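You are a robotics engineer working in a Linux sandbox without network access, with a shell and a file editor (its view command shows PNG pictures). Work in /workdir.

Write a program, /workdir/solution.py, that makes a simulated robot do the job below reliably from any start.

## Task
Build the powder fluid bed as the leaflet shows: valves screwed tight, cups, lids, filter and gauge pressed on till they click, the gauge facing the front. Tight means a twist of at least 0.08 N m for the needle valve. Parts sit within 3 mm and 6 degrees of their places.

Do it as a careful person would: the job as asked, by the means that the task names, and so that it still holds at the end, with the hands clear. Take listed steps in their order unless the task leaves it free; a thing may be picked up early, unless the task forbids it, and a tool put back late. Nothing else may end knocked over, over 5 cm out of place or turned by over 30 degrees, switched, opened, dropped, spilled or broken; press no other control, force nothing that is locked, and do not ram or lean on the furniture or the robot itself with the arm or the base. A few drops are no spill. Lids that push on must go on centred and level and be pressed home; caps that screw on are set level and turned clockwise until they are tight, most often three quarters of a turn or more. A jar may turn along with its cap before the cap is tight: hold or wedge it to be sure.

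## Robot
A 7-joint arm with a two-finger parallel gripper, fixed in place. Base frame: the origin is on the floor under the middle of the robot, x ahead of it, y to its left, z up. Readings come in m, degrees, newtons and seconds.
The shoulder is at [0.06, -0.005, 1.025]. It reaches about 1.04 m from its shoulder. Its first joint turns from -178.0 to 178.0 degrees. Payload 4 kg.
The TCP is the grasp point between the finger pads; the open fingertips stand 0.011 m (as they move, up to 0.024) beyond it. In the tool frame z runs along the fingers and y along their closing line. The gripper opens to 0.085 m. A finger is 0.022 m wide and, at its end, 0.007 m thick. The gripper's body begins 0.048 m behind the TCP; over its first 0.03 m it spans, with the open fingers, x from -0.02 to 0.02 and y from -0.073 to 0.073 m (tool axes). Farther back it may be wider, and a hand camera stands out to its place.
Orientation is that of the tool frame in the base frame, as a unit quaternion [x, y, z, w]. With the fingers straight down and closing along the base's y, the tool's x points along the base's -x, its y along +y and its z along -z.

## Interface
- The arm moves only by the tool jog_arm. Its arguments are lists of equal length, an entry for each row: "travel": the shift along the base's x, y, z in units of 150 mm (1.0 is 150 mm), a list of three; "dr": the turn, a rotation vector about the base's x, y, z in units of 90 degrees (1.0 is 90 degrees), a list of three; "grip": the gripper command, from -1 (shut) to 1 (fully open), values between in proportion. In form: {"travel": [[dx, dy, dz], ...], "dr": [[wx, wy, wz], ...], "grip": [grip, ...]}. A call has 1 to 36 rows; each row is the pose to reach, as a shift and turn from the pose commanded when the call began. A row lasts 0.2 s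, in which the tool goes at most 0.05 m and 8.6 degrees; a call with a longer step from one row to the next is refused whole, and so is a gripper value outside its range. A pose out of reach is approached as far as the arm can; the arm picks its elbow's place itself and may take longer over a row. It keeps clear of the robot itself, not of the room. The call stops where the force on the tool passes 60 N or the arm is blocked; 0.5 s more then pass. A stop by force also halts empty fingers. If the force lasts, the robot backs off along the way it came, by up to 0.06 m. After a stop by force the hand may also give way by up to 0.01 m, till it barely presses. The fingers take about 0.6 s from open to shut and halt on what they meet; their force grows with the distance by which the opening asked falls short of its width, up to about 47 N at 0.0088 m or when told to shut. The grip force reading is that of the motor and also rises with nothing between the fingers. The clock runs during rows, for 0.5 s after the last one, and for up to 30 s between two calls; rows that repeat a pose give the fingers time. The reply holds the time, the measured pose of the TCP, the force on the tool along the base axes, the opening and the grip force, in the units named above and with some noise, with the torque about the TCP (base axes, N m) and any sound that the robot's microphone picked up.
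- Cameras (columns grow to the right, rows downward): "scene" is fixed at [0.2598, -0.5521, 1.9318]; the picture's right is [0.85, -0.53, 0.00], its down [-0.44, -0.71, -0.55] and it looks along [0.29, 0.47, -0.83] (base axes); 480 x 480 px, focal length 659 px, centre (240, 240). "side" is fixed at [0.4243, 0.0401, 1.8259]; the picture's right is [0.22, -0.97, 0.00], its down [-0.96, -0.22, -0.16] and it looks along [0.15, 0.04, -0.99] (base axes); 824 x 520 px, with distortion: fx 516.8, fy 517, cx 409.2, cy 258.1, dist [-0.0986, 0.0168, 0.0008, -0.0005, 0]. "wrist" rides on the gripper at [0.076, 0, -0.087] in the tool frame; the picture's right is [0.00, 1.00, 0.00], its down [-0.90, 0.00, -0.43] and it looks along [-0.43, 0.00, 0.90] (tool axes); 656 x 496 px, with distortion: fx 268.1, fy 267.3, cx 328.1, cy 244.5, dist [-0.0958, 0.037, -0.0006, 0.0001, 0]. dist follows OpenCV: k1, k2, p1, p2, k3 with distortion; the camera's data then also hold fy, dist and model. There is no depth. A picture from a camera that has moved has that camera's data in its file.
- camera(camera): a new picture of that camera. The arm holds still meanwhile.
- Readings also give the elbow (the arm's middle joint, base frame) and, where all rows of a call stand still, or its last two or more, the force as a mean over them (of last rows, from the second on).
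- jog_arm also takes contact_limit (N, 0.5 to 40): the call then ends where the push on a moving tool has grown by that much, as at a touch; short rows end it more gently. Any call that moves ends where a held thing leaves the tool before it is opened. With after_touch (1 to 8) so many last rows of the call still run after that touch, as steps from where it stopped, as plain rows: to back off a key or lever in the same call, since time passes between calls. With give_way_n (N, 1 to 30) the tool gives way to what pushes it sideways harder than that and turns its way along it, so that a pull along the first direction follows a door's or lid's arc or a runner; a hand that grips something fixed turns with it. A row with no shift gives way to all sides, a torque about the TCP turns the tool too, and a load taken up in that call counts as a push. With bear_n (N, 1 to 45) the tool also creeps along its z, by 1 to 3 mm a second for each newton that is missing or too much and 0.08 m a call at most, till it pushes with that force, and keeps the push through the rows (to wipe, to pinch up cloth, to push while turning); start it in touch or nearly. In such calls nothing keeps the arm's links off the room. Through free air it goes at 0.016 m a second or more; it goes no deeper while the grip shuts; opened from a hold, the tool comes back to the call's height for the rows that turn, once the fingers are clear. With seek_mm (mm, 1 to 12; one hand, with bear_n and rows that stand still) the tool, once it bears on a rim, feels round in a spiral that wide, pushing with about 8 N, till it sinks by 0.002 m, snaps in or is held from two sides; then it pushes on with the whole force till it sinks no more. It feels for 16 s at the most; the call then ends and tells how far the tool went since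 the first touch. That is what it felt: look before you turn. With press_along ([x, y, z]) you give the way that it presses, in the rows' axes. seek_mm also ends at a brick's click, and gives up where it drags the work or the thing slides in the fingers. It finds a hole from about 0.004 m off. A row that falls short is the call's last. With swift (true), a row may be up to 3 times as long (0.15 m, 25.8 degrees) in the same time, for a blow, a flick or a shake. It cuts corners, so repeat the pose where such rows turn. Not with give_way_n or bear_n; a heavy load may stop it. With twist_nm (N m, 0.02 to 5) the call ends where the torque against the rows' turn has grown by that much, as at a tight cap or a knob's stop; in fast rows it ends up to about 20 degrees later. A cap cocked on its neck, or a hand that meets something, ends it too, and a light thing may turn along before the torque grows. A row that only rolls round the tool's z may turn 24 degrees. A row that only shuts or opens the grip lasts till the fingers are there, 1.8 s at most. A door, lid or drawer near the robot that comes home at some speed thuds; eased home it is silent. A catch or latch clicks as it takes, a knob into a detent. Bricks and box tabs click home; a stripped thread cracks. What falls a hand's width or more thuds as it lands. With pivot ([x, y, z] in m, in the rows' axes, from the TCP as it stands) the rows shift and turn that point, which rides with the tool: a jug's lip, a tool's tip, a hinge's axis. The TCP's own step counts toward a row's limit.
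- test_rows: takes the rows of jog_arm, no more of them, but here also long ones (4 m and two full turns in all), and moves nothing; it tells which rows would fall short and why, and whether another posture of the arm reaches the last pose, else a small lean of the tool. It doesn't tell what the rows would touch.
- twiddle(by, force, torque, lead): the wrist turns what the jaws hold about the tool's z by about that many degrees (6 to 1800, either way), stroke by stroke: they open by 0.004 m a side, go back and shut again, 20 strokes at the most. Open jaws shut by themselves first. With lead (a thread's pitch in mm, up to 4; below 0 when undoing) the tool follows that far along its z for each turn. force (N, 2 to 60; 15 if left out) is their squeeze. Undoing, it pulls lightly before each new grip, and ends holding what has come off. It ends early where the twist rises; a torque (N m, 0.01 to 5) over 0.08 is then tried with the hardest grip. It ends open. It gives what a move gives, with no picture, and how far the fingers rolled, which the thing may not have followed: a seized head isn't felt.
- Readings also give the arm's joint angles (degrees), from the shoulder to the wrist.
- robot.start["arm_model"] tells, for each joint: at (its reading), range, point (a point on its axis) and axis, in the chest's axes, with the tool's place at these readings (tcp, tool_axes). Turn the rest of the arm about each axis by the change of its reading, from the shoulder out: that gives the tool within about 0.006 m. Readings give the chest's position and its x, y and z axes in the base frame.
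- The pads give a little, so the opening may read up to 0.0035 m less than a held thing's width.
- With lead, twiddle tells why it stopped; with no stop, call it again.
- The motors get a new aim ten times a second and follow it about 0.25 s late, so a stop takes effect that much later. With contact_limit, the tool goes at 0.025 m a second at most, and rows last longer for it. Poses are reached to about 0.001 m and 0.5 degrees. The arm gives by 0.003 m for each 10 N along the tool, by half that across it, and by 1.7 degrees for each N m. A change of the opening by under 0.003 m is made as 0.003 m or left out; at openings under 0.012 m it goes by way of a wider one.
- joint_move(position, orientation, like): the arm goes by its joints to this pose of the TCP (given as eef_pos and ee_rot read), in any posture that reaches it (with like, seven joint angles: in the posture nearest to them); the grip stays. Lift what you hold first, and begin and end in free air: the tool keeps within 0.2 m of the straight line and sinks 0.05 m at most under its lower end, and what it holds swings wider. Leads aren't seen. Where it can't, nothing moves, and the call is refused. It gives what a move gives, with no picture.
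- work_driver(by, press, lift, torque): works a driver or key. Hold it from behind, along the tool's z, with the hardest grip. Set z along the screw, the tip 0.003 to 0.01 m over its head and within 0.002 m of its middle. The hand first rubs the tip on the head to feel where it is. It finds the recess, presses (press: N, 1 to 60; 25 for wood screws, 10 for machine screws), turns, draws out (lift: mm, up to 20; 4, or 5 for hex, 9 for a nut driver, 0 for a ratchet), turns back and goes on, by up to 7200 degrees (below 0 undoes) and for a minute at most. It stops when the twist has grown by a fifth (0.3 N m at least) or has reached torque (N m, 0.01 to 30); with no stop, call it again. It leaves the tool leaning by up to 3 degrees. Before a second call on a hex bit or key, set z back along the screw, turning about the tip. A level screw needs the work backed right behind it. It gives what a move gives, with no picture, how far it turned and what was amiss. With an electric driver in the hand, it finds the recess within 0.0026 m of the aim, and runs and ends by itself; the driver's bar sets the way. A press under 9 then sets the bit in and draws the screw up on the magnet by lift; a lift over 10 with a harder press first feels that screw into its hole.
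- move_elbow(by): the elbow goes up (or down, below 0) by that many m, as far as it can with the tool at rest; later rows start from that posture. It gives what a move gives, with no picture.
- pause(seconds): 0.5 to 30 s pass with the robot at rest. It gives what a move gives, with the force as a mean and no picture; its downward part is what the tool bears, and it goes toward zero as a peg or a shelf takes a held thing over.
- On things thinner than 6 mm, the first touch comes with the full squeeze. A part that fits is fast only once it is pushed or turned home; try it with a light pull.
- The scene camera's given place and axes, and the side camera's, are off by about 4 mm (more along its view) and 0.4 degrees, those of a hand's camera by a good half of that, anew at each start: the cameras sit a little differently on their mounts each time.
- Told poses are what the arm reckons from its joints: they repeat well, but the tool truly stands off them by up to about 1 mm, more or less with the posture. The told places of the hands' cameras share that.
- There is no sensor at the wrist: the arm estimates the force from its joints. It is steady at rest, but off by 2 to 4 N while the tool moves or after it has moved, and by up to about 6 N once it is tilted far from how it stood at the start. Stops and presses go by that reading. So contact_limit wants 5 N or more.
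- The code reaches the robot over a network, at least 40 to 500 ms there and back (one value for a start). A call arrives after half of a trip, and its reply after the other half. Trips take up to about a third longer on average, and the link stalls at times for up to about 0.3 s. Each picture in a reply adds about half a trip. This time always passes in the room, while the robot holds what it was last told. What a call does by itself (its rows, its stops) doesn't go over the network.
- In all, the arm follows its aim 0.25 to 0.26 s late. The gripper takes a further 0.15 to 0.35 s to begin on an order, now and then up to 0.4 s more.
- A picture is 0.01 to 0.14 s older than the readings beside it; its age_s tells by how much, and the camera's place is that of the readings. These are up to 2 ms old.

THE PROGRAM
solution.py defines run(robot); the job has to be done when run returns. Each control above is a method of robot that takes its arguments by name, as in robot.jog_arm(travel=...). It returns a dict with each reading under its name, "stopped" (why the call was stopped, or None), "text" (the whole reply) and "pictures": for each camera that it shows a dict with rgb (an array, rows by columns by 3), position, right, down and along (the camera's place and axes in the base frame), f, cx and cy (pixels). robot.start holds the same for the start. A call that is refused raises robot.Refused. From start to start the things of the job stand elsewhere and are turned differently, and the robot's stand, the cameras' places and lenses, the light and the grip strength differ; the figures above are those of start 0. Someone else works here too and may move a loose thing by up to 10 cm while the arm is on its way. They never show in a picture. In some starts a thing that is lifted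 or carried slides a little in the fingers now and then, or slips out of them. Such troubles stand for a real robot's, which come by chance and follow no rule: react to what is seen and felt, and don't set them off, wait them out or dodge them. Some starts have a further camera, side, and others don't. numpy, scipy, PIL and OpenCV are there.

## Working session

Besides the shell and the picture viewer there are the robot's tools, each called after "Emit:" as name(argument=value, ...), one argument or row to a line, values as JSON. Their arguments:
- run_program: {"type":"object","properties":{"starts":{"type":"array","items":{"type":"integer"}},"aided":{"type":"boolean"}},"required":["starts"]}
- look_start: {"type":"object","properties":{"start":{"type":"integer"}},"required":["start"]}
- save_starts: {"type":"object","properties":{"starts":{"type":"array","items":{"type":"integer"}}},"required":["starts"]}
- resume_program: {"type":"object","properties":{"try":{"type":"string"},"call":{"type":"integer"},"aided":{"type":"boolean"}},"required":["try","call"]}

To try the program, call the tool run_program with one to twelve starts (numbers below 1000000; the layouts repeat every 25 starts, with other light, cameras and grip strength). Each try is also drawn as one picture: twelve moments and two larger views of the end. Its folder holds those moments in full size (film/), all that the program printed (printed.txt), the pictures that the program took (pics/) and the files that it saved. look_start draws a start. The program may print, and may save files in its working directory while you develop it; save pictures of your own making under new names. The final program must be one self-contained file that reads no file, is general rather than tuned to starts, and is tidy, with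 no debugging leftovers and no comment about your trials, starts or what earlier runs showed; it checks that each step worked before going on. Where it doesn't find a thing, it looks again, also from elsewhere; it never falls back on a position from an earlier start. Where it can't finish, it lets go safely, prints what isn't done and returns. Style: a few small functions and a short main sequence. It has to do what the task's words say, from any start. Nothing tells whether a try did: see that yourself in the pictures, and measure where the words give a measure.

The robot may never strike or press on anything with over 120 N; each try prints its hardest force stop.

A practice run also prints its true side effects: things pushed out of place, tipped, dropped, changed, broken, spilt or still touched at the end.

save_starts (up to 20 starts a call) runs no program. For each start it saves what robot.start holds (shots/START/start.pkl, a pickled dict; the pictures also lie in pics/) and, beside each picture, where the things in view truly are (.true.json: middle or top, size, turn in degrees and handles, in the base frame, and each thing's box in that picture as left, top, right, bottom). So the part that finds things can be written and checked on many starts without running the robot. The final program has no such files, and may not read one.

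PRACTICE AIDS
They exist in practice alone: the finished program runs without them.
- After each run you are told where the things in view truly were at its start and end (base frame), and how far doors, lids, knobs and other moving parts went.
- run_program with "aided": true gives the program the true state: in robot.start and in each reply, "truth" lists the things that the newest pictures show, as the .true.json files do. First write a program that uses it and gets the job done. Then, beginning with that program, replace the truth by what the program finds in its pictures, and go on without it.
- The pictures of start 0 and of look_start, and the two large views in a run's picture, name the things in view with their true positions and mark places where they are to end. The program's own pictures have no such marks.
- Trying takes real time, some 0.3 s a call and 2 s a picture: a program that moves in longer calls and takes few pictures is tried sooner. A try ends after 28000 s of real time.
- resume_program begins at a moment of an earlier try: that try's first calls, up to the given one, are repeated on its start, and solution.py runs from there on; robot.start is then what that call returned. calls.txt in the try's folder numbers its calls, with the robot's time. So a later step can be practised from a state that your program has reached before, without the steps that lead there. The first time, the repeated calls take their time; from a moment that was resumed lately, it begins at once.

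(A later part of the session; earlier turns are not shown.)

```bash
cd /workdir; ls; wc -l src/*.py
```

```text
build.py
dev
pics
runs
shots
solution.py
src
start0
v
   60 src/a_head.py
  157 src/b_shapes.py
   87 src/c_models.py
  125 src/d_view.py
  159 src/e_match.py
  175 src/f_find.py
  115 src/g_arm.py
  209 src/h_scene.py
  225 src/i_plan.py
  236 src/j_act.py
   77 src/k_main.py
 1625 total
```

```bash
cd /workdir; cat src/a_head.py src/g_arm.py src/h_scene.py
```

```text
"""Builds the powder fluid bed: valves, discs, cups, lids, then filter and gauge."""
import copy
import itertools
import re
from contextlib import suppress
from dataclasses import dataclass, replace
from functools import lru_cache

import cv2
import numpy as np
from scipy.spatial.transform import Rotation

MM = 0.001
X, Y, Z = np.eye(3)


# ---------------------------------------------------------------- poses (4 x 4 matrices)

def unit(v):
    return np.asarray(v, float) / np.maximum(np.linalg.norm(v, axis=-1, keepdims=True), 1e-12)


def dist(a, b=0.0):
    return np.linalg.norm(np.asarray(a, float) - b, axis=-1)


def angle(a, b):
    return np.degrees(np.arccos(np.clip(np.sum(unit(a) * unit(b), axis=-1), -1, 1)))


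def pose(position=(0, 0, 0), axes=np.eye(3)):
    result = np.eye(4)
    result[:3, :3], result[:3, 3] = axes, position
    return result


def spin(axis, degrees):
    return pose(axes=Rotation.from_rotvec(unit(axis) * degrees, degrees=True).as_matrix())


def inverse(frame):
    return pose(-frame[:3, :3].T @ frame[:3, 3], frame[:3, :3].T)


def apply(frame, points):
    return np.asarray(points, float) @ frame[:3, :3].T + frame[:3, 3]


def shifted(frame, by):
    return pose(by) @ frame


def rotation_between(start, end):
    return Rotation.from_matrix(end[:3, :3] @ start[:3, :3].T).as_rotvec(degrees=True)


def nudged(frame, step, about):
    """The frame shifted by step[:3] and turned by step[3:] (radians) about a point."""
    turned = pose(about + step[:3], Rotation.from_rotvec(step[3:]).as_matrix())
    return turned @ pose(-about) @ frame


# ---------------------------------------------------------------- the arm

SHOULDER = np.array([0.06, 0, 1.025])
UPPER_ARM, FOREARM, WRIST_TO_TCP = 0.4208, 0.3144, 0.3095
FULL_OPENING = 0.085
HOME = pose([0.52, 0, 1.05]) @ spin(X, 180)


def outward(point):
    return unit((point - SHOULDER) * [1, 1, 0])


def unrolled_x(position, pointing):
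    """The tool's x axis at zero roll, with the camera on the side away from the robot."""
    out = outward(position - WRIST_TO_TCP * pointing)
    return unit(out - np.sum(out * pointing, -1, keepdims=True) / (1.000001 - pointing[..., 2:]) * (pointing - Z))


def hand_pose(position, pointing, roll=0.0):
    x = apply(spin(pointing, roll), unrolled_x(position, pointing))
    return pose(position, np.column_stack([x, np.cross(pointing, x), pointing]))


def leaning(position, lean, roll=0.0):
    """A hand pose that points down, leaning away from the robot by so many degrees."""
    return hand_pose(np.asarray(position), unit(np.tan(np.radians(lean)) * outward(position) - Z), roll)


def roll_of(tools):
    x = unrolled_x(tools[..., :3, 3], tools[..., :3, 2])
    return np.degrees(np.arctan2(-np.sum(x * tools[..., :3, 1], -1), np.sum(x * tools[..., :3, 0], -1)))


def strain(tools):
    """How near the arm comes to its limits of reach, bend and roll: 0 at ease, 1 at a limit."""
    pointing = tools[..., :3, 2]
    wrist = tools[..., :3, 3] - WRIST_TO_TCP * pointing - SHOULDER
    reach, toward = dist(wrist)[..., None], unit(wrist)
    along = np.minimum((UPPER_ARM ** 2 - FOREARM ** 2 + reach ** 2) / (2 * reach), UPPER_ARM)
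    elbow = along * toward + np.sqrt(UPPER_ARM ** 2 - along ** 2) * unit(Z - toward[..., 2:] * toward)
    loads = [(reach[..., 0] - 0.67) / 0.054, (0.33 - reach[..., 0]) / 0.06,
             (angle(wrist - elbow, pointing) - 90) / 18, (np.abs(roll_of(tools)) - 110) / 48]
    return np.maximum(np.max(loads, axis=0), 0)


def between(start, end, step=0.04, turn=7.5):
    """Poses from one to another, never rolling through the wrist's stop."""
    rolls, pointing = (roll_of(start), roll_of(end)), (start[:3, 2], end[:3, 2])
    count = 1 + int(max(dist(end[:3, 3], start[:3, 3]) / step, np.hypot(angle(*pointing), rolls[1] - rolls[0]) / turn))
    while True:
        tools = [hand_pose(start[:3, 3] + share * (end - start)[:3, 3],
                           unit(pointing[0] + share * (pointing[1] - pointing[0])), np.interp(share, (0, 1), rolls))
                 for share in np.linspace(0, 1, count + 1)]
        if all(dist(rotation_between(a, b)) < turn for a, b in zip(tools, tools[1:])):
            return tools[1:]
        count += 1


class Arm:
    """The robot's controls. The tool is its pose as told last, the aim its pose as commanded."""

    def __init__(self, robot):
        self.robot, self.snaps, self.opening = robot, 0, FULL_OPENING
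        self.note(robot.start)

    def note(self, reply):
        self.aim = self.tool = pose(reply["eef_pos"], Rotation.from_quat(reply["ee_rot"]).as_matrix())
        self.width, joints = reply["width"], reply["joint angles"]
        self.tangled = abs(joints[2]) > 60 or abs(joints[4]) > 90 or joints[5] < 0
        self.snaps += len(re.findall(r"heard:.*(snap|click)", reply["text"]))
        return not reply.get("stopped")

    def jog(self, shifts, turns=None, **options):
        """Runs rows of shifts in m and turns in degrees; tells whether nothing stopped them."""
        shifts = np.array(shifts, float)
        turns = np.zeros_like(shifts) if turns is None else np.array(turns, float)
        grip = float(np.clip(2 * self.opening / FULL_OPENING - 1, -1, 1))
        aim = nudged(self.aim, np.r_[shifts[-1], np.radians(turns[-1])], self.aim[:3, 3])
        free = self.note(self.robot.jog_arm(travel=(shifts / 0.15).tolist(), dr=(turns / 90).tolist(),
                                            grip=[grip] * len(shifts), **options))
        miss = np.r_[(self.tool - aim)[:3, 3], np.radians(rotation_between(aim, self.tool))]
        if free and dist(miss[:3]) < 2 * MM and dist(miss[3:]) < np.radians(1):
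            self.aim = nudged(aim, 0.3 * miss, aim[:3, 3])
        return free

    def follow(self, tools):
        for first in range(0, len(tools), 24):
            rows = tools[first:first + 24]
            if not self.jog([(row - self.aim)[:3, 3] for row in rows], [rotation_between(self.aim, row) for row in rows]):
                return False
            if dist(self.tool[:3, 3], rows[-1][:3, 3]) > 8 * MM or dist(rotation_between(self.tool, rows[-1])) > 4:
                return False
        return True

    def shift(self, by, step=0.015, **options):
        return self.jog(np.linspace(0, by, 2 + int(dist(by) / step))[1:], **options)

    def feel(self, by):
        """Shifts slowly until the tool touches something; tells whether the way was free."""
        return self.shift(by, step=max(4 * MM, dist(by) / 34), contact_limit=6)

    def grip(self, opening):
        self.opening = opening
        self.jog(np.zeros((2, 3)))

    def bear_down(self, newtons, **options):
        self.jog(np.zeros((10, 3)), bear_n=newtons, press_along=[0, 0, -1], **(options or {"give_way_n": 3}))

    def unwind(self):
        """Goes to a plain posture, elbow up, high over the middle of the table."""
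        with suppress(self.robot.Refused):
            self.note(self.robot.joint_move(position=HOME[:3, 3].tolist(), like=[0, 20, 0, 82, 0, 78, 0],
                                            orientation=Rotation.from_matrix(HOME[:3, :3]).as_quat().tolist()))


# ---------------------------------------------------------------- keeping track of the table

KIT = (["base", "leaflet", "rack board", "cup board", "filter", "gauge"] + 3 * ["valve", "disc"]
       + [f"{hue} {kind}" for hue in HUES for kind in ("cup", "lid")])
HEADROOM = 16 * MM


class Mishap(Exception):
    """A move did not go as planned."""


@dataclass
class Hold:
    """A pose of the tool in a part's frame, and the width between the fingers there."""
    grasp: np.ndarray
    width: float
    cost: float = 0.0


def survey_poses(roll):
    rings = ((0.58, 30, range(44, -45, -22)), (0.47, 12, range(-44, 45, 22)))
    return [leaning(apply(spin(Z, bearing), radius * X) + [SHOULDER[0], 0, 1.03], lean, roll)
            for radius, lean, bearings in rings for bearing in bearings]


def vantage(spot, distance, roll):
    """A hand pose that points at a spot, as steeply as the arm's reach allows."""
    pointings = [leaning(spot, lean)[:3, 2] for lean in range(0, 55, 5)]
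    tools = [hand_pose(spot - distance * pointing, pointing, roll) for pointing in pointings]
    return next((tool for tool in tools if strain(tool) < 0.6), tools[-1])


def levelled(thing):
    """The thing's frame, set exactly upright if it is nearly so."""
    axis = thing.frame[:3, 2]
    if thing.kind == "disc" and axis[2] < -0.5:
        return thing.frame @ pose(2 * thing.shape.middle) @ INVERTED
    return nudged(thing.frame, np.r_[0, 0, 0, np.cross(axis, Z)], thing.middle) if angle(axis, Z) < 7 else thing.frame


def corners_of(shape):
    return np.array([corner for block in shape.solids for corner in itertools.product(*zip(block.low, block.high))])


class Scene:
    """What is known of the things on the table, kept up to date with the hand camera."""

    def __init__(self, arm):
        self.arm, self.things = arm, [Thing(name) for name in KIT]
        self.base, self.leaflet, self.rack = self.things[:3]
        self.mount, self.cast = np.eye(4), None
        self.held, self.hold, self.surveyed = None, None, False
        self.last_seen = []

    def others(self, thing=None):
        return [other for other in self.things if other.frame is not None and other not in (thing, self.held)]

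    def missing(self):
        return [thing for thing in self.things if thing.frame is None]

    def lose(self, thing):
        self.last_seen.append(np.r_[thing.middle[:2], TABLE])
        thing.frame, thing.views, thing.last_frame = None, (), thing.frame

    def raised(self, tool):
        """The pose lifted until hand and load clear all things, and drawn back from the leaflet and into reach."""
        points = corners_of(hand_shape(round(self.arm.width / MM)))
        if self.held:
            points = np.vstack([points, apply(inverse(self.hold.grasp), self.held.shape.points[::10])])
        tops = [thing.skin[:, 2].max() for thing in self.others(self.leaflet)] + [TABLE + 0.085]
        tool = shifted(tool, Z * max(0, max(tops) + HEADROOM - apply(tool, points)[:, 2].min()))
        for _ in range(40):
            clear = self.leaflet.frame is None or apply(inverse(self.leaflet.frame) @ tool, points)[:, 2].min() > 0.012
            beside = not clear and self.leaflet.distance(apply(tool, points)).min() > 0.05
            if (clear or beside) and dist(apply(tool, -WRIST_TO_TCP * Z), SHOULDER) < 0.72:
                break
            tool = shifted(tool, -4 * MM * outward(tool[:3, 3]))
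        return tool

    def go(self, *poses):
        rows = [row for start, end in zip((self.arm.aim,) + poses, poses) for row in between(start, end)]
        if not self.arm.follow(rows):
            raise Mishap("the arm was stopped on its way")
        if self.held and abs(self.arm.width - self.hold.width) > 6 * MM:
            raise Mishap(f"the {self.held.name} slipped from the fingers")

    def rise(self):
        self.go(self.raised(self.arm.aim))

    def travel(self, goal):
        """Goes up, across over everything, and down to the goal."""
        start = self.raised(self.arm.aim)
        self.go(start, *map(self.raised, between(start, self.raised(goal), step=0.03, turn=7)), goal)

    def home(self):
        with suppress(Mishap):
            self.travel(HOME)
        self.arm.unwind()

    def picture(self):
        picture = self.arm.robot.camera(camera="wrist")["pictures"]["wrist"]
        view = View(picture, self.arm.tool, self.arm.width, self.mount, self.cast)
        if self.held:
            self.measure_hold(view)
            view.cover(self.held.skin)
        return view

    def picture_from(self, tool):
        self.travel(self.raised(tool))
        return self.picture()

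    def measure_hold(self, view):
        """Finds how the held part sits between the fingers, where it may have slid down or swung."""
        expected, best = view.tool @ inverse(self.hold.grasp), (-1, None)
        freedom, pads = play((1, 0.4, 1), (0.4, 1, 0.4), view.tool[:3, :3]), view.tool[:3, 3]
        for swing, slide in itertools.product((0, 1, -1, 2, -2), (0, 1, 2, -1)):
            step = np.r_[-4 * MM * slide * Z, np.radians(9 * swing) * view.tool[:3, 1]]
            trial = self.held.at(nudged(expected, step, pads))
            fit(trial, [view], (), freedom, WIDE + FINE[2:])
            edges, colours, _ = agreement(trial, [view], ())
            merit = edges + 0.5 * colours - 0.03 * abs(slide) - 0.08 * abs(swing)
            best = max(best, (merit, trial.frame), key=lambda entry: entry[0])
            if edges > 0.75 and colours > 0.6:
                break
        self.held.frame = best[1]
        self.hold = replace(self.hold, grasp=inverse(self.held.frame) @ view.tool)

    def track(self, thing, view):
        """Follows a thing in a new picture; tells how far it has moved."""
        others = self.others(thing)
        if dist(thing.middle, view.eye) > 0.25 + 2 * thing.shape.radius or not view.sees(thing.skin[::20]).any():
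            return 0
        if agreement(thing, [view], others)[2] < (0.6 if thing.small else 0.4):
            return 0
        trial = thing.at(thing.frame)
        fit(trial, [view], others, play((3, 3, 0.7 if thing.small else 0.01), (0.01, 0.01, 5 if thing.small else 1)))
        edges, colours, _ = agreement(trial, [view], others)
        if edges < 0.35 or thing.small and (edges < 0.5 or colours < 0.25):
            self.lose(thing)
            return np.inf
        moved = dist(trial.skin[::20], thing.skin[::20]).max() if not thing.small else dist(trial.middle, thing.middle)
        if moved > 2.5 * MM:
            thing.frame, thing.views = trial.frame, ()
        thing.views = (view,) + thing.views[:3]
        return moved

    def look(self, focus):
        """Takes a picture and measures one thing closely; tells whether all things are where they were."""
        view = self.picture()
        moved = [self.track(thing, view) for thing in self.others()
                 if thing is focus or angle(view.eye - thing.middle, Z) < 68 or thing is self.leaflet]
        if focus and focus.frame is not None:
            self.measure(focus, view)
        return max(moved, default=0) < 6 * MM

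    def measure(self, thing, view):
        if thing.small:
            views, others, tilted = {view, *thing.views}, self.others(thing), thing.at(thing.frame)
            for trial, tilt in ((thing, 0.01), (tilted, LOOKS[thing.kind].tilt / 2)):
                fit(trial, views, others, play(2, (tilt, tilt, 5)), FINE)
            if agreement(tilted, views, others)[0] > agreement(thing, views, others)[0] + 0.05:
                thing.frame = levelled(tilted)
        else:
            thing.frame = shifted(levelled(thing), Z * (TABLE - thing.frame[2, 3]))
            fit(thing, [view], self.others(thing), play((2, 2, 0.7), (0.1, 0.1, 1)), FINE)

    def find(self):
        """Searches for what is missing: around where it was last seen, then all over the table."""
        rounds = [[vantage(spot, 0.24, roll) for roll in (-70, 0, 70)] for spot in self.last_seen[:1]]
        for poses in rounds + [survey_poses(0), survey_poses(60)]:
            if self.missing():
                self.search([self.picture_from(tool) for tool in poses])
        self.last_seen = []

    def search(self, views):
        missing = self.missing()
        search(missing, views, self.others())
        for thing in missing:
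            if thing.frame is not None and thing.small:
                skin = thing.skin
                gap = min([skin[:, 2].min() - TABLE] + [other.distance(skin).min() for other in self.others(thing)])
                thing.frame = shifted(levelled(thing), -gap * Z * (gap > 2.5 * MM))
                self.measure(thing, thing.views[0])

    def survey(self):
        """Finds the base, calibrates the camera on it, and finds everything else."""
        self.arm.unwind()
        for roll in (0, 60, -60):
            views = [self.picture_from(tool) for tool in survey_poses(roll)]
            self.cast = np.median([view.cast for view in views], axis=0)
            for view in views:
                view.balance(self.cast)
            search([self.base, self.leaflet], views, [])
            if self.base.frame is not None:
                close = [self.picture_from(vantage(self.base.middle, 0.13, turn)) for turn in (110, 0, -110)]
                self.mount = calibrated_mount(self.base, close + list(self.base.views))
                for view in views:
                    view.remount(self.mount)
                self.surveyed = True
                return self.search(views + close)
        raise Mishap("the base is not in sight")

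    def attach(self, part, seat):
        """Makes a mounted part a piece of the base."""
        solids = self.base.shape.solids + tuple(solid.moved(seat) for solid in part.shape.solids)
        self.base.shape = Shape(*solids, spacing=3 * MM)
        self.things.remove(part)
```

```bash
cd /workdir; cat src/i_plan.py src/j_act.py src/k_main.py
```

```text
# ---------------------------------------------------------------- planning grips and routes

PITCHES = np.arange(-172.5, 181, 7.5)
ROOMS = ((8 * MM, 0), (5 * MM, 0.5), (3 * MM, 1.5))  # room beside each open finger, and its cost
APPROACH, DETOUR, GOOD_ENOUGH = 35 * MM, 4, 6
DIAL, HAND_CAMERA = at((0, 0), 45), (0.076, 0, -0.087)
JAWS = {  # a frame whose y is the closing line, the width there, how far past it the fingertips go, and a cost
    "valve": [(at((0, 0), 27), 25, (7, 3.5), 0), (at((0, 0), 7.5), 13.5, (4,), 2.5), (at((0, 0), 17) @ LYING, 33.7, (5,), 3)],
    "disc": [(at((0, 0), 5), 33.2, (2.2,), 0), (at((0, 0), 5), 33.2, (0.7, 4), 2)],
    "cup": [(at((0, 0), 54), 49.2, (12, 6), 0), (at((0, 0), 38), 49.2, (8,), 0.7), (at((0, 0), 15), 51, (8,), 2),
            (at((0, 0), 36) @ LYING, 72, (4,), 3)],
    "lid": [(at((0, 0), 19), 17.2, (5, 2.5, 0), 0), (at((0, 0), 9), 51.5, (2, 6), 2)],
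    "filter": [(at((0, 0), 44), 27.5, (10, 5), 0), (at((0, 0), 30), 27.5, (6,), 1),
               (at((0, 0), 33.5) @ LYING, 67, (5,), 3)],
    "gauge": [(DIAL @ spin(Z, turn), 20, (10, 4), 0) for turn in (0, 180)]
    + [(DIAL @ spin(Y, swing) @ spin(Z, 90), 39.4, (5, 2), 0.8 + 1.5 * (swing % 180 > 0)) for swing in range(0, 360, 30)],
}
SET_DOWN = {"valve": [LYING], "disc": [UPRIGHT], "cup": [UPRIGHT, LYING], "lid": [UPRIGHT, spin(X, 50)],
            "filter": [LYING], "gauge": [LYING, FACE_UP]}
ENTRY = {"valve": 12, "disc": 4, "cup": 16, "lid": 6, "filter": 12, "gauge": 12}  # how deep a part goes into its seat
SHORTFALL = {"valve": 4, "disc": 4.5}  # how far over its seat it may be let go, if more than 2 mm


def pitched(frame, pitch, opening, depth):
    """A tool pose that points down the frame's z, pitched about its y, with the fingertips so far past its origin."""
    return frame @ spin(Y, 180 + pitch) @ pose(Z * (depth - fingertip(opening)))


@lru_cache(maxsize=None)
def holds_of(name):
    """All ways to hold a part at which the hand touches it with the pads alone."""
    holds, shape = [], SHAPES[name]
    for frame, width, depths, cost in JAWS[name.split()[-1]]:
        for pitch, (rank, depth) in itertools.product(PITCHES if cost < 3 else (0, 180), enumerate(depths)):
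            grasp = pitched(frame, pitch, width * MM, depth * MM)
            local = apply(inverse(grasp), shape.points)
            on_pads = (np.abs(local[:, 0]) < 10 * MM) & (local[:, 2] < fingertip(width * MM) - MM)
            if (depth >= 3.4 * np.sin(np.radians(pitch)) ** 2 - 1 and np.any(local[on_pads, 1] > (width / 2 - 1) * MM)
                    and hand_shape(round(width) + 5).distance(local[::2]).min() > MM):
                blind = name == "gauge" and shape.hides(-2 * MM * Z[None], apply(grasp, HAND_CAMERA), 2 * MM)[0]
                holds.append(Hold(grasp, width * MM, cost + 0.6 * rank + 2 * blind + (angle(grasp[:3, 2], -Z) / 60) ** 2))
    return holds


def variants(part, frame, step=15):
    """The frames of a round part that look alike, starting with one whose y is level."""
    if part.kind == "gauge":
        return frame[None]
    start = np.degrees(np.arctan2(frame[2, 1], frame[2, 0])) if abs(frame[2, 2]) < 0.99 else 0
    return np.array([frame @ spin(Z, start - turn) for turn in range(0, 360, step)])


def backed(tool):
    return tool @ pose(-APPROACH * Z)


class Surroundings:
    """What the hand has to keep clear of around a part. Walls may stand a little way left and right of the kit."""

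    def __init__(self, things, part):
        self.things = [thing for thing in things if not thing.small]
        cloud = np.vstack([thing.skin for thing in things])
        span, order = dist(cloud, part.middle), np.arange(len(cloud))
        self.cloud = cloud[(span < 0.06) | (span < 0.2) & (order % 5 == 0) | (cloud[:, 2] > 0.87) & (span < 0.4)]
        kit = np.concatenate([thing.skin[:, 1] for thing in self.things])
        room = np.r_[kit - 0.14, kit + 0.14, part.skin[:, 1]]
        self.walls = room.min(), room.max()

    def awkwardness(self, tools, hover=0.91):
        """A cost for each pose, endless where the arm cannot take it or hover over it."""
        above = tools.copy()
        above[..., 2, 3] = np.maximum(tools[..., 2, 3] + APPROACH, hover)
        lean, load = angle(tools[..., :3, 2], -Z), np.maximum(strain(tools), strain(above))
        return np.where((load < 0.95) & (lean < 62), 1.5 * load ** 2 + (lean / 45) ** 2 + 0.3 * (roll_of(tools) / 120) ** 2, np.inf)

    def clearance(self, tool, opening):
        hand = hand_shape(round(opening / MM))
        corners = apply(tool, corners_of(hand))
        gap = min(corners[:, 2].min() - TABLE, corners[:, 1].min() - self.walls[0], self.walls[1] - corners[:, 1].max())
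        if gap > 0:
            local = apply(inverse(tool), self.cloud)
            local = local[(local[:, 2] < 0.035) & (np.abs(local[:, 1]) < 0.09) & (np.abs(local[:, 0] - 0.02) < 0.1)]
            gap = min(gap, hand.distance(local).min(initial=1))
        if gap > 0:
            gap = min([gap] + [thing.distance(corners).min() for thing in self.things])
        return gap

    def tightness(self, tool, opening):
        gap = self.clearance(tool, opening)
        return 4 * max(0, 1 - gap / (7 * MM)) ** 2 if gap > 1.2 * MM else np.inf


@dataclass
class Goal:
    """Where to put a part: a seat in the frame of a host, or without one a free place."""
    host: Thing
    seat: np.ndarray

    @property
    def frame(self):
        return self.host.frame @ self.seat if self.host else self.seat


class Site:
    """A place of a part, and the best way to have each hold on it there."""

    def __init__(self, scene, part, goal, holds=None):
        self.goal, self.holds, self.known = goal, holds or holds_of(part.name), {}
        frame = shifted(goal.frame, SHORTFALL.get(part.kind, 2) * MM * Z * (goal.host is scene.base))
        self.frames = variants(part, frame)
        self.around = Surroundings(scene.others(part), part.at(frame))
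        self.tools = self.frames[None] @ np.array([hold.grasp for hold in self.holds])[:, None]
        self.costs = self.around.awkwardness(self.tools)
        self.bounds = self.costs.min(1)

    def best(self, index):
        """The cost, the part's turn about its own axis and the opening for one of the holds."""
        if index not in self.known:
            best, width = (np.inf, None, None), self.holds[index].width
            for k in np.argsort(self.costs[index]):
                tool, cost = self.tools[index, k], self.costs[index, k]
                if cost >= best[0]:
                    break
                shut = self.around.tightness(tool, width)
                for room, extra in ROOMS:
                    if cost + extra + shut < best[0]:
                        opening = min(width + 2 * room, FULL_OPENING)
                        total = cost + extra + max(shut, self.around.tightness(tool, opening))
                        if total < best[0]:
                            best = total, pose(axes=self.goal.frame[:3, :3].T @ self.frames[k][:3, :3]), opening
            self.known[index] = best
        return self.known[index]


@dataclass
class Move:
    """How to grip a part and where to take it."""
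    cost: float
    part: Thing = None
    hold: Hold = None
    turn: np.ndarray = None
    opening: float = 0.0
    goal: Goal = None


def transfer(part, start, end, limit=np.inf):
    best = Move(limit)
    own = np.array([hold.cost for hold in start.holds])
    bounds = own + start.bounds + end.bounds
    for index in np.argsort(bounds):
        if bounds[index] >= best.cost:
            break
        cost, turn, opening = start.best(index)
        if own[index] + cost + end.bounds[index] < best.cost:
            cost += own[index] + end.best(index)[0]
            if cost < best.cost:
                best = Move(cost, part, start.holds[index], turn, opening, end.goal)
    return best


def route(part, start, stops, end, depth, limit=np.inf):
    """The first move on the cheapest way with at most so many stops, with the cost of the whole way."""
    best = transfer(part, start, end, limit)
    for stop in sorted(stops, key=lambda s: (s.bounds + end.bounds).min()) if depth else ():
        if best.cost < GOOD_ENOUGH + depth * (DETOUR + 2) and best.goal is not end.goal:
            break
        first = transfer(part, start, stop, best.cost - DETOUR)
        rest = first.part and route(part, stop, stops, end, depth - 1, best.cost - DETOUR - first.cost)
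        if rest and rest.part:
            best = replace(first, cost=first.cost + DETOUR + rest.cost)
    return best


def free_spots(scene, part, count=3):
    """Roomy spots within easy reach, on the table between the kit's things or on a board."""
    things = scene.others(part)
    hull = cv2.convexHull(np.vstack([t.skin[:, :2] for t in things if t.kind in ("base", "board")]).astype(np.float32))
    cloud, rated, spots = np.vstack([thing.skin[::4] for thing in things]), [], []
    for x, y in itertools.product(np.arange(0.4, 0.85, 0.015), np.arange(-0.5, 0.5, 0.015)):
        if cv2.pointPolygonTest(hull, (x, y), True) > 0.035:
            inside = [(np.abs(apply(inverse(t.frame), [x, y, 0])[:2]) < 0.065).all() for t in things if t.kind == "board"]
            level = TABLE + BOARD_TOP * MM * any(inside)
            room = dist(cloud[cloud[:, 2] > level + 3 * MM, :2], [x, y]).min()
            if room > part.shape.radius + 3 * MM:
                rated.append((min(room, 0.075) - 0.2 * abs(dist([x, y], SHOULDER[:2]) - 0.56), np.array([x, y, level])))
    for _, spot in sorted(rated, key=lambda entry: -entry[0]):
        if len(spots) < count and all(dist(spot, other) > 0.07 for other in spots):
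            spots.append(spot)
    return spots


def stops_for(scene, part):
    """Places where a part can wait to be gripped anew."""
    goals = [Goal(None, resting(part, spin(Z, heading) @ rest, spot, spot[2]))
             for spot in free_spots(scene, part) for rest in SET_DOWN[part.kind]
             for heading in ((0,) if rest is UPRIGHT else range(0, 360, 45))]
    if part.kind in ("valve", "filter", "gauge") and scene.rack.frame is not None:
        holes = [Goal(scene.rack, at(spot, RACK_TOP - STEM) @ spin(Z, heading))
                 for spot in RACK_HOLES for heading in range(0, 360, 45 if part.kind == "gauge" else 360)]
        goals += [hole for hole in holes if all(other.distance(part.at(hole.frame).skin[::5]).min() > 5 * MM
                                                for other in scene.others(part) if other.small)]
    return [Site(scene, part, goal) for goal in goals]


def next_move(scene, pairs):
    """The best move toward bringing one of the parts to its goal: direct, by way of stops, or clearing the way."""
    sites = [(part, Site(scene, part, Goal(None, part.frame)), Site(scene, part, goal)) for part, goal in pairs]
    best, stops = Move(np.inf), {}
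    for depth, limit in enumerate((np.inf, GOOD_ENOUGH + DETOUR, 99)):
        for part, start, end in sites if not depth or best.cost > limit else ():
            if depth and part not in stops:
                stops[part] = stops_for(scene, part)
            move = route(part, start, stops.get(part, ()), end, depth, best.cost)
            best = move if move.part else best
    loose = [thing for thing in scene.others() if thing.small]
    gaps = [(other.distance(part.skin[::5]).min(), other) for part, _ in pairs for other in loose if other is not part]
    for gap, other in sorted(gaps, key=lambda entry: entry[0]):
        if not best.part and gap < 0.04:
            start = Site(scene, other, Goal(None, other.frame))
            moves = [transfer(other, start, stop) for stop in stops_for(scene, other)
                     if dist(stop.goal.frame[:3, 3], other.middle) > 0.07]
            best = min(moves + [best], key=lambda move: move.cost)
    return best


# ---------------------------------------------------------------- handling parts

GRIP_PUSH, FULL_PUSH = 22, 45  # newtons
PRESS_SPOTS = {"cup": (72, 39), "lid": (11.6, 25), "filter": (55, 12), "gauge": (64.7, 0)}  # height and opening in mm
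VALVE_GAP, THREAD = 4 * MM, 1080  # a valve is screwed in by so many m and degrees


def take(scene, move):
    """Goes to the part, looking on the way, grips it and lifts it. Fails if something has moved meanwhile."""
    arm, part, grasp = scene.arm, move.part, move.turn @ move.hold.grasp
    scene.rise()
    arm.grip(move.opening)
    scene.travel(scene.raised(backed(part.frame @ grasp)))
    if not scene.look(part):
        return False
    scene.go(backed(part.frame @ grasp))
    if not scene.look(part):
        return False
    tool = part.frame @ grasp
    scene.go(backed(tool))
    arm.feel((tool - arm.aim)[:3, 3])
    if dist(arm.tool[:3, 3], tool[:3, 3]) > 4 * MM:
        raise Mishap(f"the fingers met something on the way to the {part.name}")
    arm.grip(0)
    if abs(arm.width - move.hold.width + 1.5 * MM) > 4 * MM:
        arm.grip(move.opening)
        raise Mishap(f"the fingers did not get the {part.name}")
    measured = shifted(tool, (arm.tool[:3, 3] - tool[:3, 3]) @ tool[:3, 2] * tool[:3, 2])
    scene.held, part.views = part, ()
    scene.hold = Hold(inverse(part.frame @ move.turn) @ measured, arm.width)
    arm.shift(20 * MM * Z, step=5 * MM)
    return True


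def hover(scene, goal):
    """Carries the held part to just over its goal; gives the tool's pose at the goal and the opening to let go."""
    part, gap = scene.held, (ENTRY[scene.held.kind] * bool(goal.host) + 5) * MM * Z
    for _ in range(4):
        if goal.host and goal.host.frame is None:
            scene.find()
        if goal.host and goal.host.frame is None:
            break
        cost, turn, opening = Site(scene, part, goal, [scene.hold]).best(0)
        if np.isinf(cost):
            break

        def aim():
            return goal.frame @ turn @ scene.hold.grasp

        scene.travel(scene.raised(shifted(aim(), gap)))
        if scene.look(goal.host):
            scene.go(shifted(aim(), gap + 3 * MM * Z))
            if scene.look(goal.host):
                scene.go(shifted(aim(), gap))
                return aim(), opening
    raise Mishap(f"there is no way to set the {part.name} down there")


def lower(scene, goal, tool):
    """Lowers the held part until it touches, feels for the way in where it lands on the rim of its seat, and pushes
    where it has to click. Tells whether it went in."""
    arm, kind = scene.arm, scene.held.kind
    arm.feel((tool - arm.aim)[:3, 3] - 2.5 * MM * Z)
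    if not goal.host or kind == "disc":
        return True
    stuck = tool[2, 3] + 4 * MM + VALVE_GAP * (kind == "valve")
    if arm.tool[2, 3] > stuck:
        arm.bear_down(8)
    if arm.tool[2, 3] > stuck:
        arm.bear_down(12, seek_mm=4)
    if arm.tool[2, 3] < stuck and goal.host is scene.base and kind in PRESS_SPOTS and not arm.snaps:
        arm.bear_down(GRIP_PUSH if angle(tool[:3, 2], -Z) < 25 else 10)
    return arm.snaps > 0 or stuck - 9 * MM < arm.tool[2, 3] < stuck and dist((arm.tool - tool)[:2, 3]) < 6 * MM


def let_go(scene, opening):
    arm, part = scene.arm, scene.held
    part.frame = arm.tool @ inverse(scene.hold.grasp)
    arm.grip(opening)
    scene.held = None
    arm.shift(-APPROACH * arm.tool[:3, 2], step=7 * MM)


def put(scene, goal):
    """Sets the held part down at its goal, and looks how it sits."""
    arm, part = scene.arm, scene.held
    for _ in range(3):
        tool, opening = hover(scene, goal)
        if lower(scene, goal, tool):
            let_go(scene, opening)
            if goal.host:
                gap = VALVE_GAP if part.kind == "valve" else MM * (not arm.snaps)
                part.frame = shifted(goal.frame, gap * Z * (goal.host is scene.base))
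            scene.look(part)
            return
        arm.shift(20 * MM * Z, step=5 * MM)
    raise Mishap(f"the {part.name} does not go in")


def touch(scene, part, spot, opening):
    """Sets the fingertips on a spot at the top of a part. Fails if something has moved meanwhile."""
    tips = [pitched(np.eye(4), pitch, opening, 0) @ pose(11 * MM * X * np.sign(pitch)) for pitch in PITCHES[15:32]]
    tips = np.array([spin(Z, turn) @ tip for turn in range(0, 360, 15) for tip in tips])
    around = Surroundings(scene.others(part), part)
    costs = around.awkwardness(spot.frame @ tips, hover=0.89) + angle(tips[:, :3, 2], -Z) / 15
    tip = next((tips[k] for k in np.argsort(costs)
                if np.isfinite(costs[k]) and around.clearance(spot.frame @ tips[k], opening) > 3 * MM), None)
    if tip is None:
        raise Mishap(f"the hand cannot get at the {part.name}")
    scene.rise()
    scene.arm.grip(opening)
    scene.travel(shifted(spot.frame @ tip, 25 * MM * Z))
    if not scene.look(spot.host):
        return False
    scene.go(shifted(spot.frame @ tip, 8 * MM * Z))
    scene.arm.feel(-12 * MM * Z)
    return True


def lift_off(arm):
    arm.opening += 3 * MM
    arm.shift(APPROACH * Z, step=7 * MM)


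def press_home(scene, part, goal):
    """Presses on a part from above with the fingertips until it clicks."""
    arm, (height, opening) = scene.arm, np.array(PRESS_SPOTS[part.kind]) * MM
    if touch(scene, part, Goal(goal.host, goal.seat @ pose(height * Z)), opening):
        for newtons in (20, 32, FULL_PUSH):
            if not arm.snaps:
                arm.bear_down(newtons)
        if not arm.snaps:
            arm.shift(-3 * MM * Z, step=0.5 * MM)
        lift_off(arm)
    return arm.snaps > 0


def drag(scene, part):
    """Draws a part that cannot be gripped a little way into the open, with the fingertips on its top."""
    skin, others = part.skin, scene.others(part)
    upper, top = skin[skin[:, 2] > part.middle[2] - 3 * MM][::5], skin[skin[:, 2] > skin[:, 2].max() - MM]

    def merit(way):
        room = min(other.distance(upper + share * way).min() for other in others for share in (0.4, 0.8))
        return min(room, 8 * MM) - 0.1 * dist(part.middle + way, [0.62, 0, TABLE])

    way = max((apply(spin(Z, turn), 22 * MM * X) for turn in range(0, 360, 15)), key=merit)
    spot = top[dist(top, top.mean(0) - way / 5).argmin()] - way / 5
    if touch(scene, part, Goal(None, pose(spot)), 0):
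        scene.arm.shift(way, step=2 * MM, bear_n=6, press_along=[0, 0, -1])
        lift_off(scene.arm)
        scene.lose(part)


def stroke_for(scene, valve, goal, opening):
    """A hold on the valve, in the seat's frame, from which the hand can turn it far, and by how many degrees."""
    around, best = Surroundings(scene.others(valve), valve), (0, None, 0)
    turns = np.array([spin(Z, -turn) for turn in range(0, 360, 10)])
    for pitch in sorted(np.arange(-37.5, 38, 7.5), key=abs):
        grasps = turns @ pitched(at((0, 0), 27), pitch, 25 * MM, 5 * MM)
        costs = around.awkwardness(goal.frame @ grasps, hover=0)
        fine = [cost < 2 and around.clearance(goal.frame @ grasp, opening) > 3 * MM for cost, grasp in zip(costs, grasps)]
        for first in range(len(fine)):
            degrees = 10 * min((fine[first:] + fine[:first] + [False]).index(False) - 1, 28)
            best = max(best, (degrees - 2 * abs(pitch), grasps[first], degrees), key=lambda entry: entry[0])
        if best[2] > 160:
            break
    if best[1] is None:
        raise Mishap("the hand cannot turn the valve")
    return best[1:]


def screw_tight(scene, valve, goal):
    """Turns a valve clockwise, stroke by stroke, through all of its thread and until it resists stroke after stroke."""
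    arm, opening, sink = scene.arm, 37 * MM, VALVE_GAP / THREAD
    grasp, sweep = stroke_for(scene, valve, goal, opening)
    total, swept, refusals = 0, 0, 0

    def aim(degrees, lift=0):
        return goal.frame @ pose(Z * (lift + max(VALVE_GAP - sink * total, 0))) @ spin(Z, -degrees) @ grasp

    scene.rise()
    arm.grip(opening)
    scene.travel(aim(0, APPROACH))
    if not scene.look(scene.base):
        return False
    scene.go(aim(0, APPROACH))
    if not arm.feel(-APPROACH * Z):
        raise Mishap("the fingers met something on the way to the valve")
    while refusals < (3 if total > THREAD + 45 else 10) and total < THREAD + 360:
        back = np.arange(swept, 0, -7) if sweep - swept < 40 else ()
        swept = 0 if len(back) else swept
        scene.go(*map(aim, back), aim(swept))
        arm.grip(0)
        if arm.width < 20 * MM:
            raise Mishap("the fingers did not get the valve")
        loose = THREAD - 45 - total
        before, (step, most, twist) = arm.tool, (8, loose, 0.45) if loose > 20 else (4, 144, 0.2)
        degrees = np.arange(step, min(sweep - swept, most) + 1, step)
        free = arm.jog(np.outer(degrees, -sink * Z), np.outer(degrees, -Z), twist_nm=twist,
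                       pivot=((goal.frame - arm.tool)[:3, 3] * [1, 1, 0]).tolist())
        arm.grip(opening)
        turned_by = (20 - rotation_between(before, arm.tool)[2]) % 360 - 20
        total, swept = total + turned_by, swept + turned_by
        refusals = 0 if free else 1 + refusals * (turned_by < 35)
    arm.shift(APPROACH * Z, step=7 * MM)
    valve.frame, valve.views = goal.frame, ()
    return True


def set_aside(scene):
    """Sets the held part down on a free spot, the same way up."""
    part = scene.held
    frame = scene.arm.tool @ inverse(scene.hold.grasp)
    goals = [Goal(None, resting(part, spin(Z, heading) @ frame, spot, spot[2]))
             for spot in free_spots(scene, part) for heading in range(0, 360, 45)]
    if goals:
        put(scene, min(goals, key=lambda goal: Site(scene, part, goal, [scene.hold]).best(0)[0]))


def recover(scene):
    """After a mishap: sets down what is still held, and takes the hand up and clear."""
    arm = scene.arm
    arm.shift(20 * MM * (Z if scene.held else -arm.tool[:3, 2]), step=5 * MM)
    if scene.held and arm.width > 3 * MM:
        scene.hold = replace(scene.hold, width=arm.width)
        with suppress(Mishap):
            set_aside(scene)
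    if scene.held and arm.width > 3 * MM:
        arm.feel((TABLE - arm.tool[2, 3]) * Z)
    if part := scene.held:
        let_go(scene, min(scene.hold.width + 12 * MM, FULL_OPENING))
        scene.lose(part)
    scene.home()


# ---------------------------------------------------------------- the job

STEPS = (
    [("valve", at(spot, PORT_TOP - STEM)) for spot in VALVE_PORTS],
    [("disc", at(spot, 46)) for spot in SOCKETS.values()],
    [(f"{hue} cup", at(spot, 34)) for hue, spot in SOCKETS.items()],
    [(f"{hue} lid", at(spot, 100)) for hue, spot in SOCKETS.items()],
    [(name, at(spot, PORT_TOP - STEM)) for name, spot in PORTS.items()],
)


def sits_at(part, goal):
    """Whether a part is in its seat, though perhaps not yet screwed or pressed home."""
    off = inverse(goal.frame) @ part.frame
    turn = dist(rotation_between(np.eye(4), off)) if part.kind == "gauge" else angle(off[:3, 2], Z)
    return dist(off[:2, 3]) < 2.2 * MM and off[2, 3] < (7 if part.kind == "valve" else 3.5) * MM and turn < 7


def fasten(scene, part, goal):
    if part.kind == "valve":
        return screw_tight(scene, part, goal)
    return part.kind == "disc" or scene.arm.snaps > 0 or press_home(scene, part, goal)


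def advance(scene, seats):
    """Does the next thing for one step of the leaflet, and strikes off the seat if that completes it."""
    if not scene.surveyed:
        scene.survey()
        scene.find()
    if scene.arm.tangled:
        scene.home()
    if scene.last_seen or any(thing.name in ["base"] + [name for name, _ in seats] for thing in scene.missing()):
        scene.find()
    pairs = [(part, Goal(scene.base, seat)) for name, seat in seats for part in scene.others() if part.name == name]
    if scene.base.frame is None or not pairs:
        raise Mishap("not found: " + ", ".join(thing.name for thing in scene.missing()))
    for part, goal in pairs:
        if sits_at(part, goal):
            if fasten(scene, part, goal):
                scene.attach(part, goal.seat)
                seats[:] = [entry for entry in seats if entry[1] is not goal.seat]
            return
    move = next_move(scene, [(part, goal) for part, goal in pairs if part.kind not in ("valve", "disc") or goal.seat is seats[0][1]])
    if not move.part:
        return drag(scene, pairs[0][0])
    scene.arm.snaps = 0
    if take(scene, move):
        put(scene, move.goal)


def do_step(scene, step):
    """Works at one step of the leaflet; gives the seats that it could not fill."""
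    seats, tries = list(step), 0
    while seats and tries < 18:
        count = len(seats)
        try:
            advance(scene, seats)
        except (Mishap, scene.arm.robot.Refused) as mishap:
            print(f"Trying again: {mishap}.")
            recover(scene)
            tries += 1
        tries = tries + 1 if len(seats) == count else 0
    return seats


def run(robot):
    scene = Scene(Arm(robot))
    for number, step in enumerate(STEPS):
        left = do_step(scene, step)
        if left:
            print("Not done: " + ", ".join(name for name, _ in left + sum(STEPS[number + 1:], [])))
            break
    else:
        print("The fluid bed is built.")
    scene.home()
```

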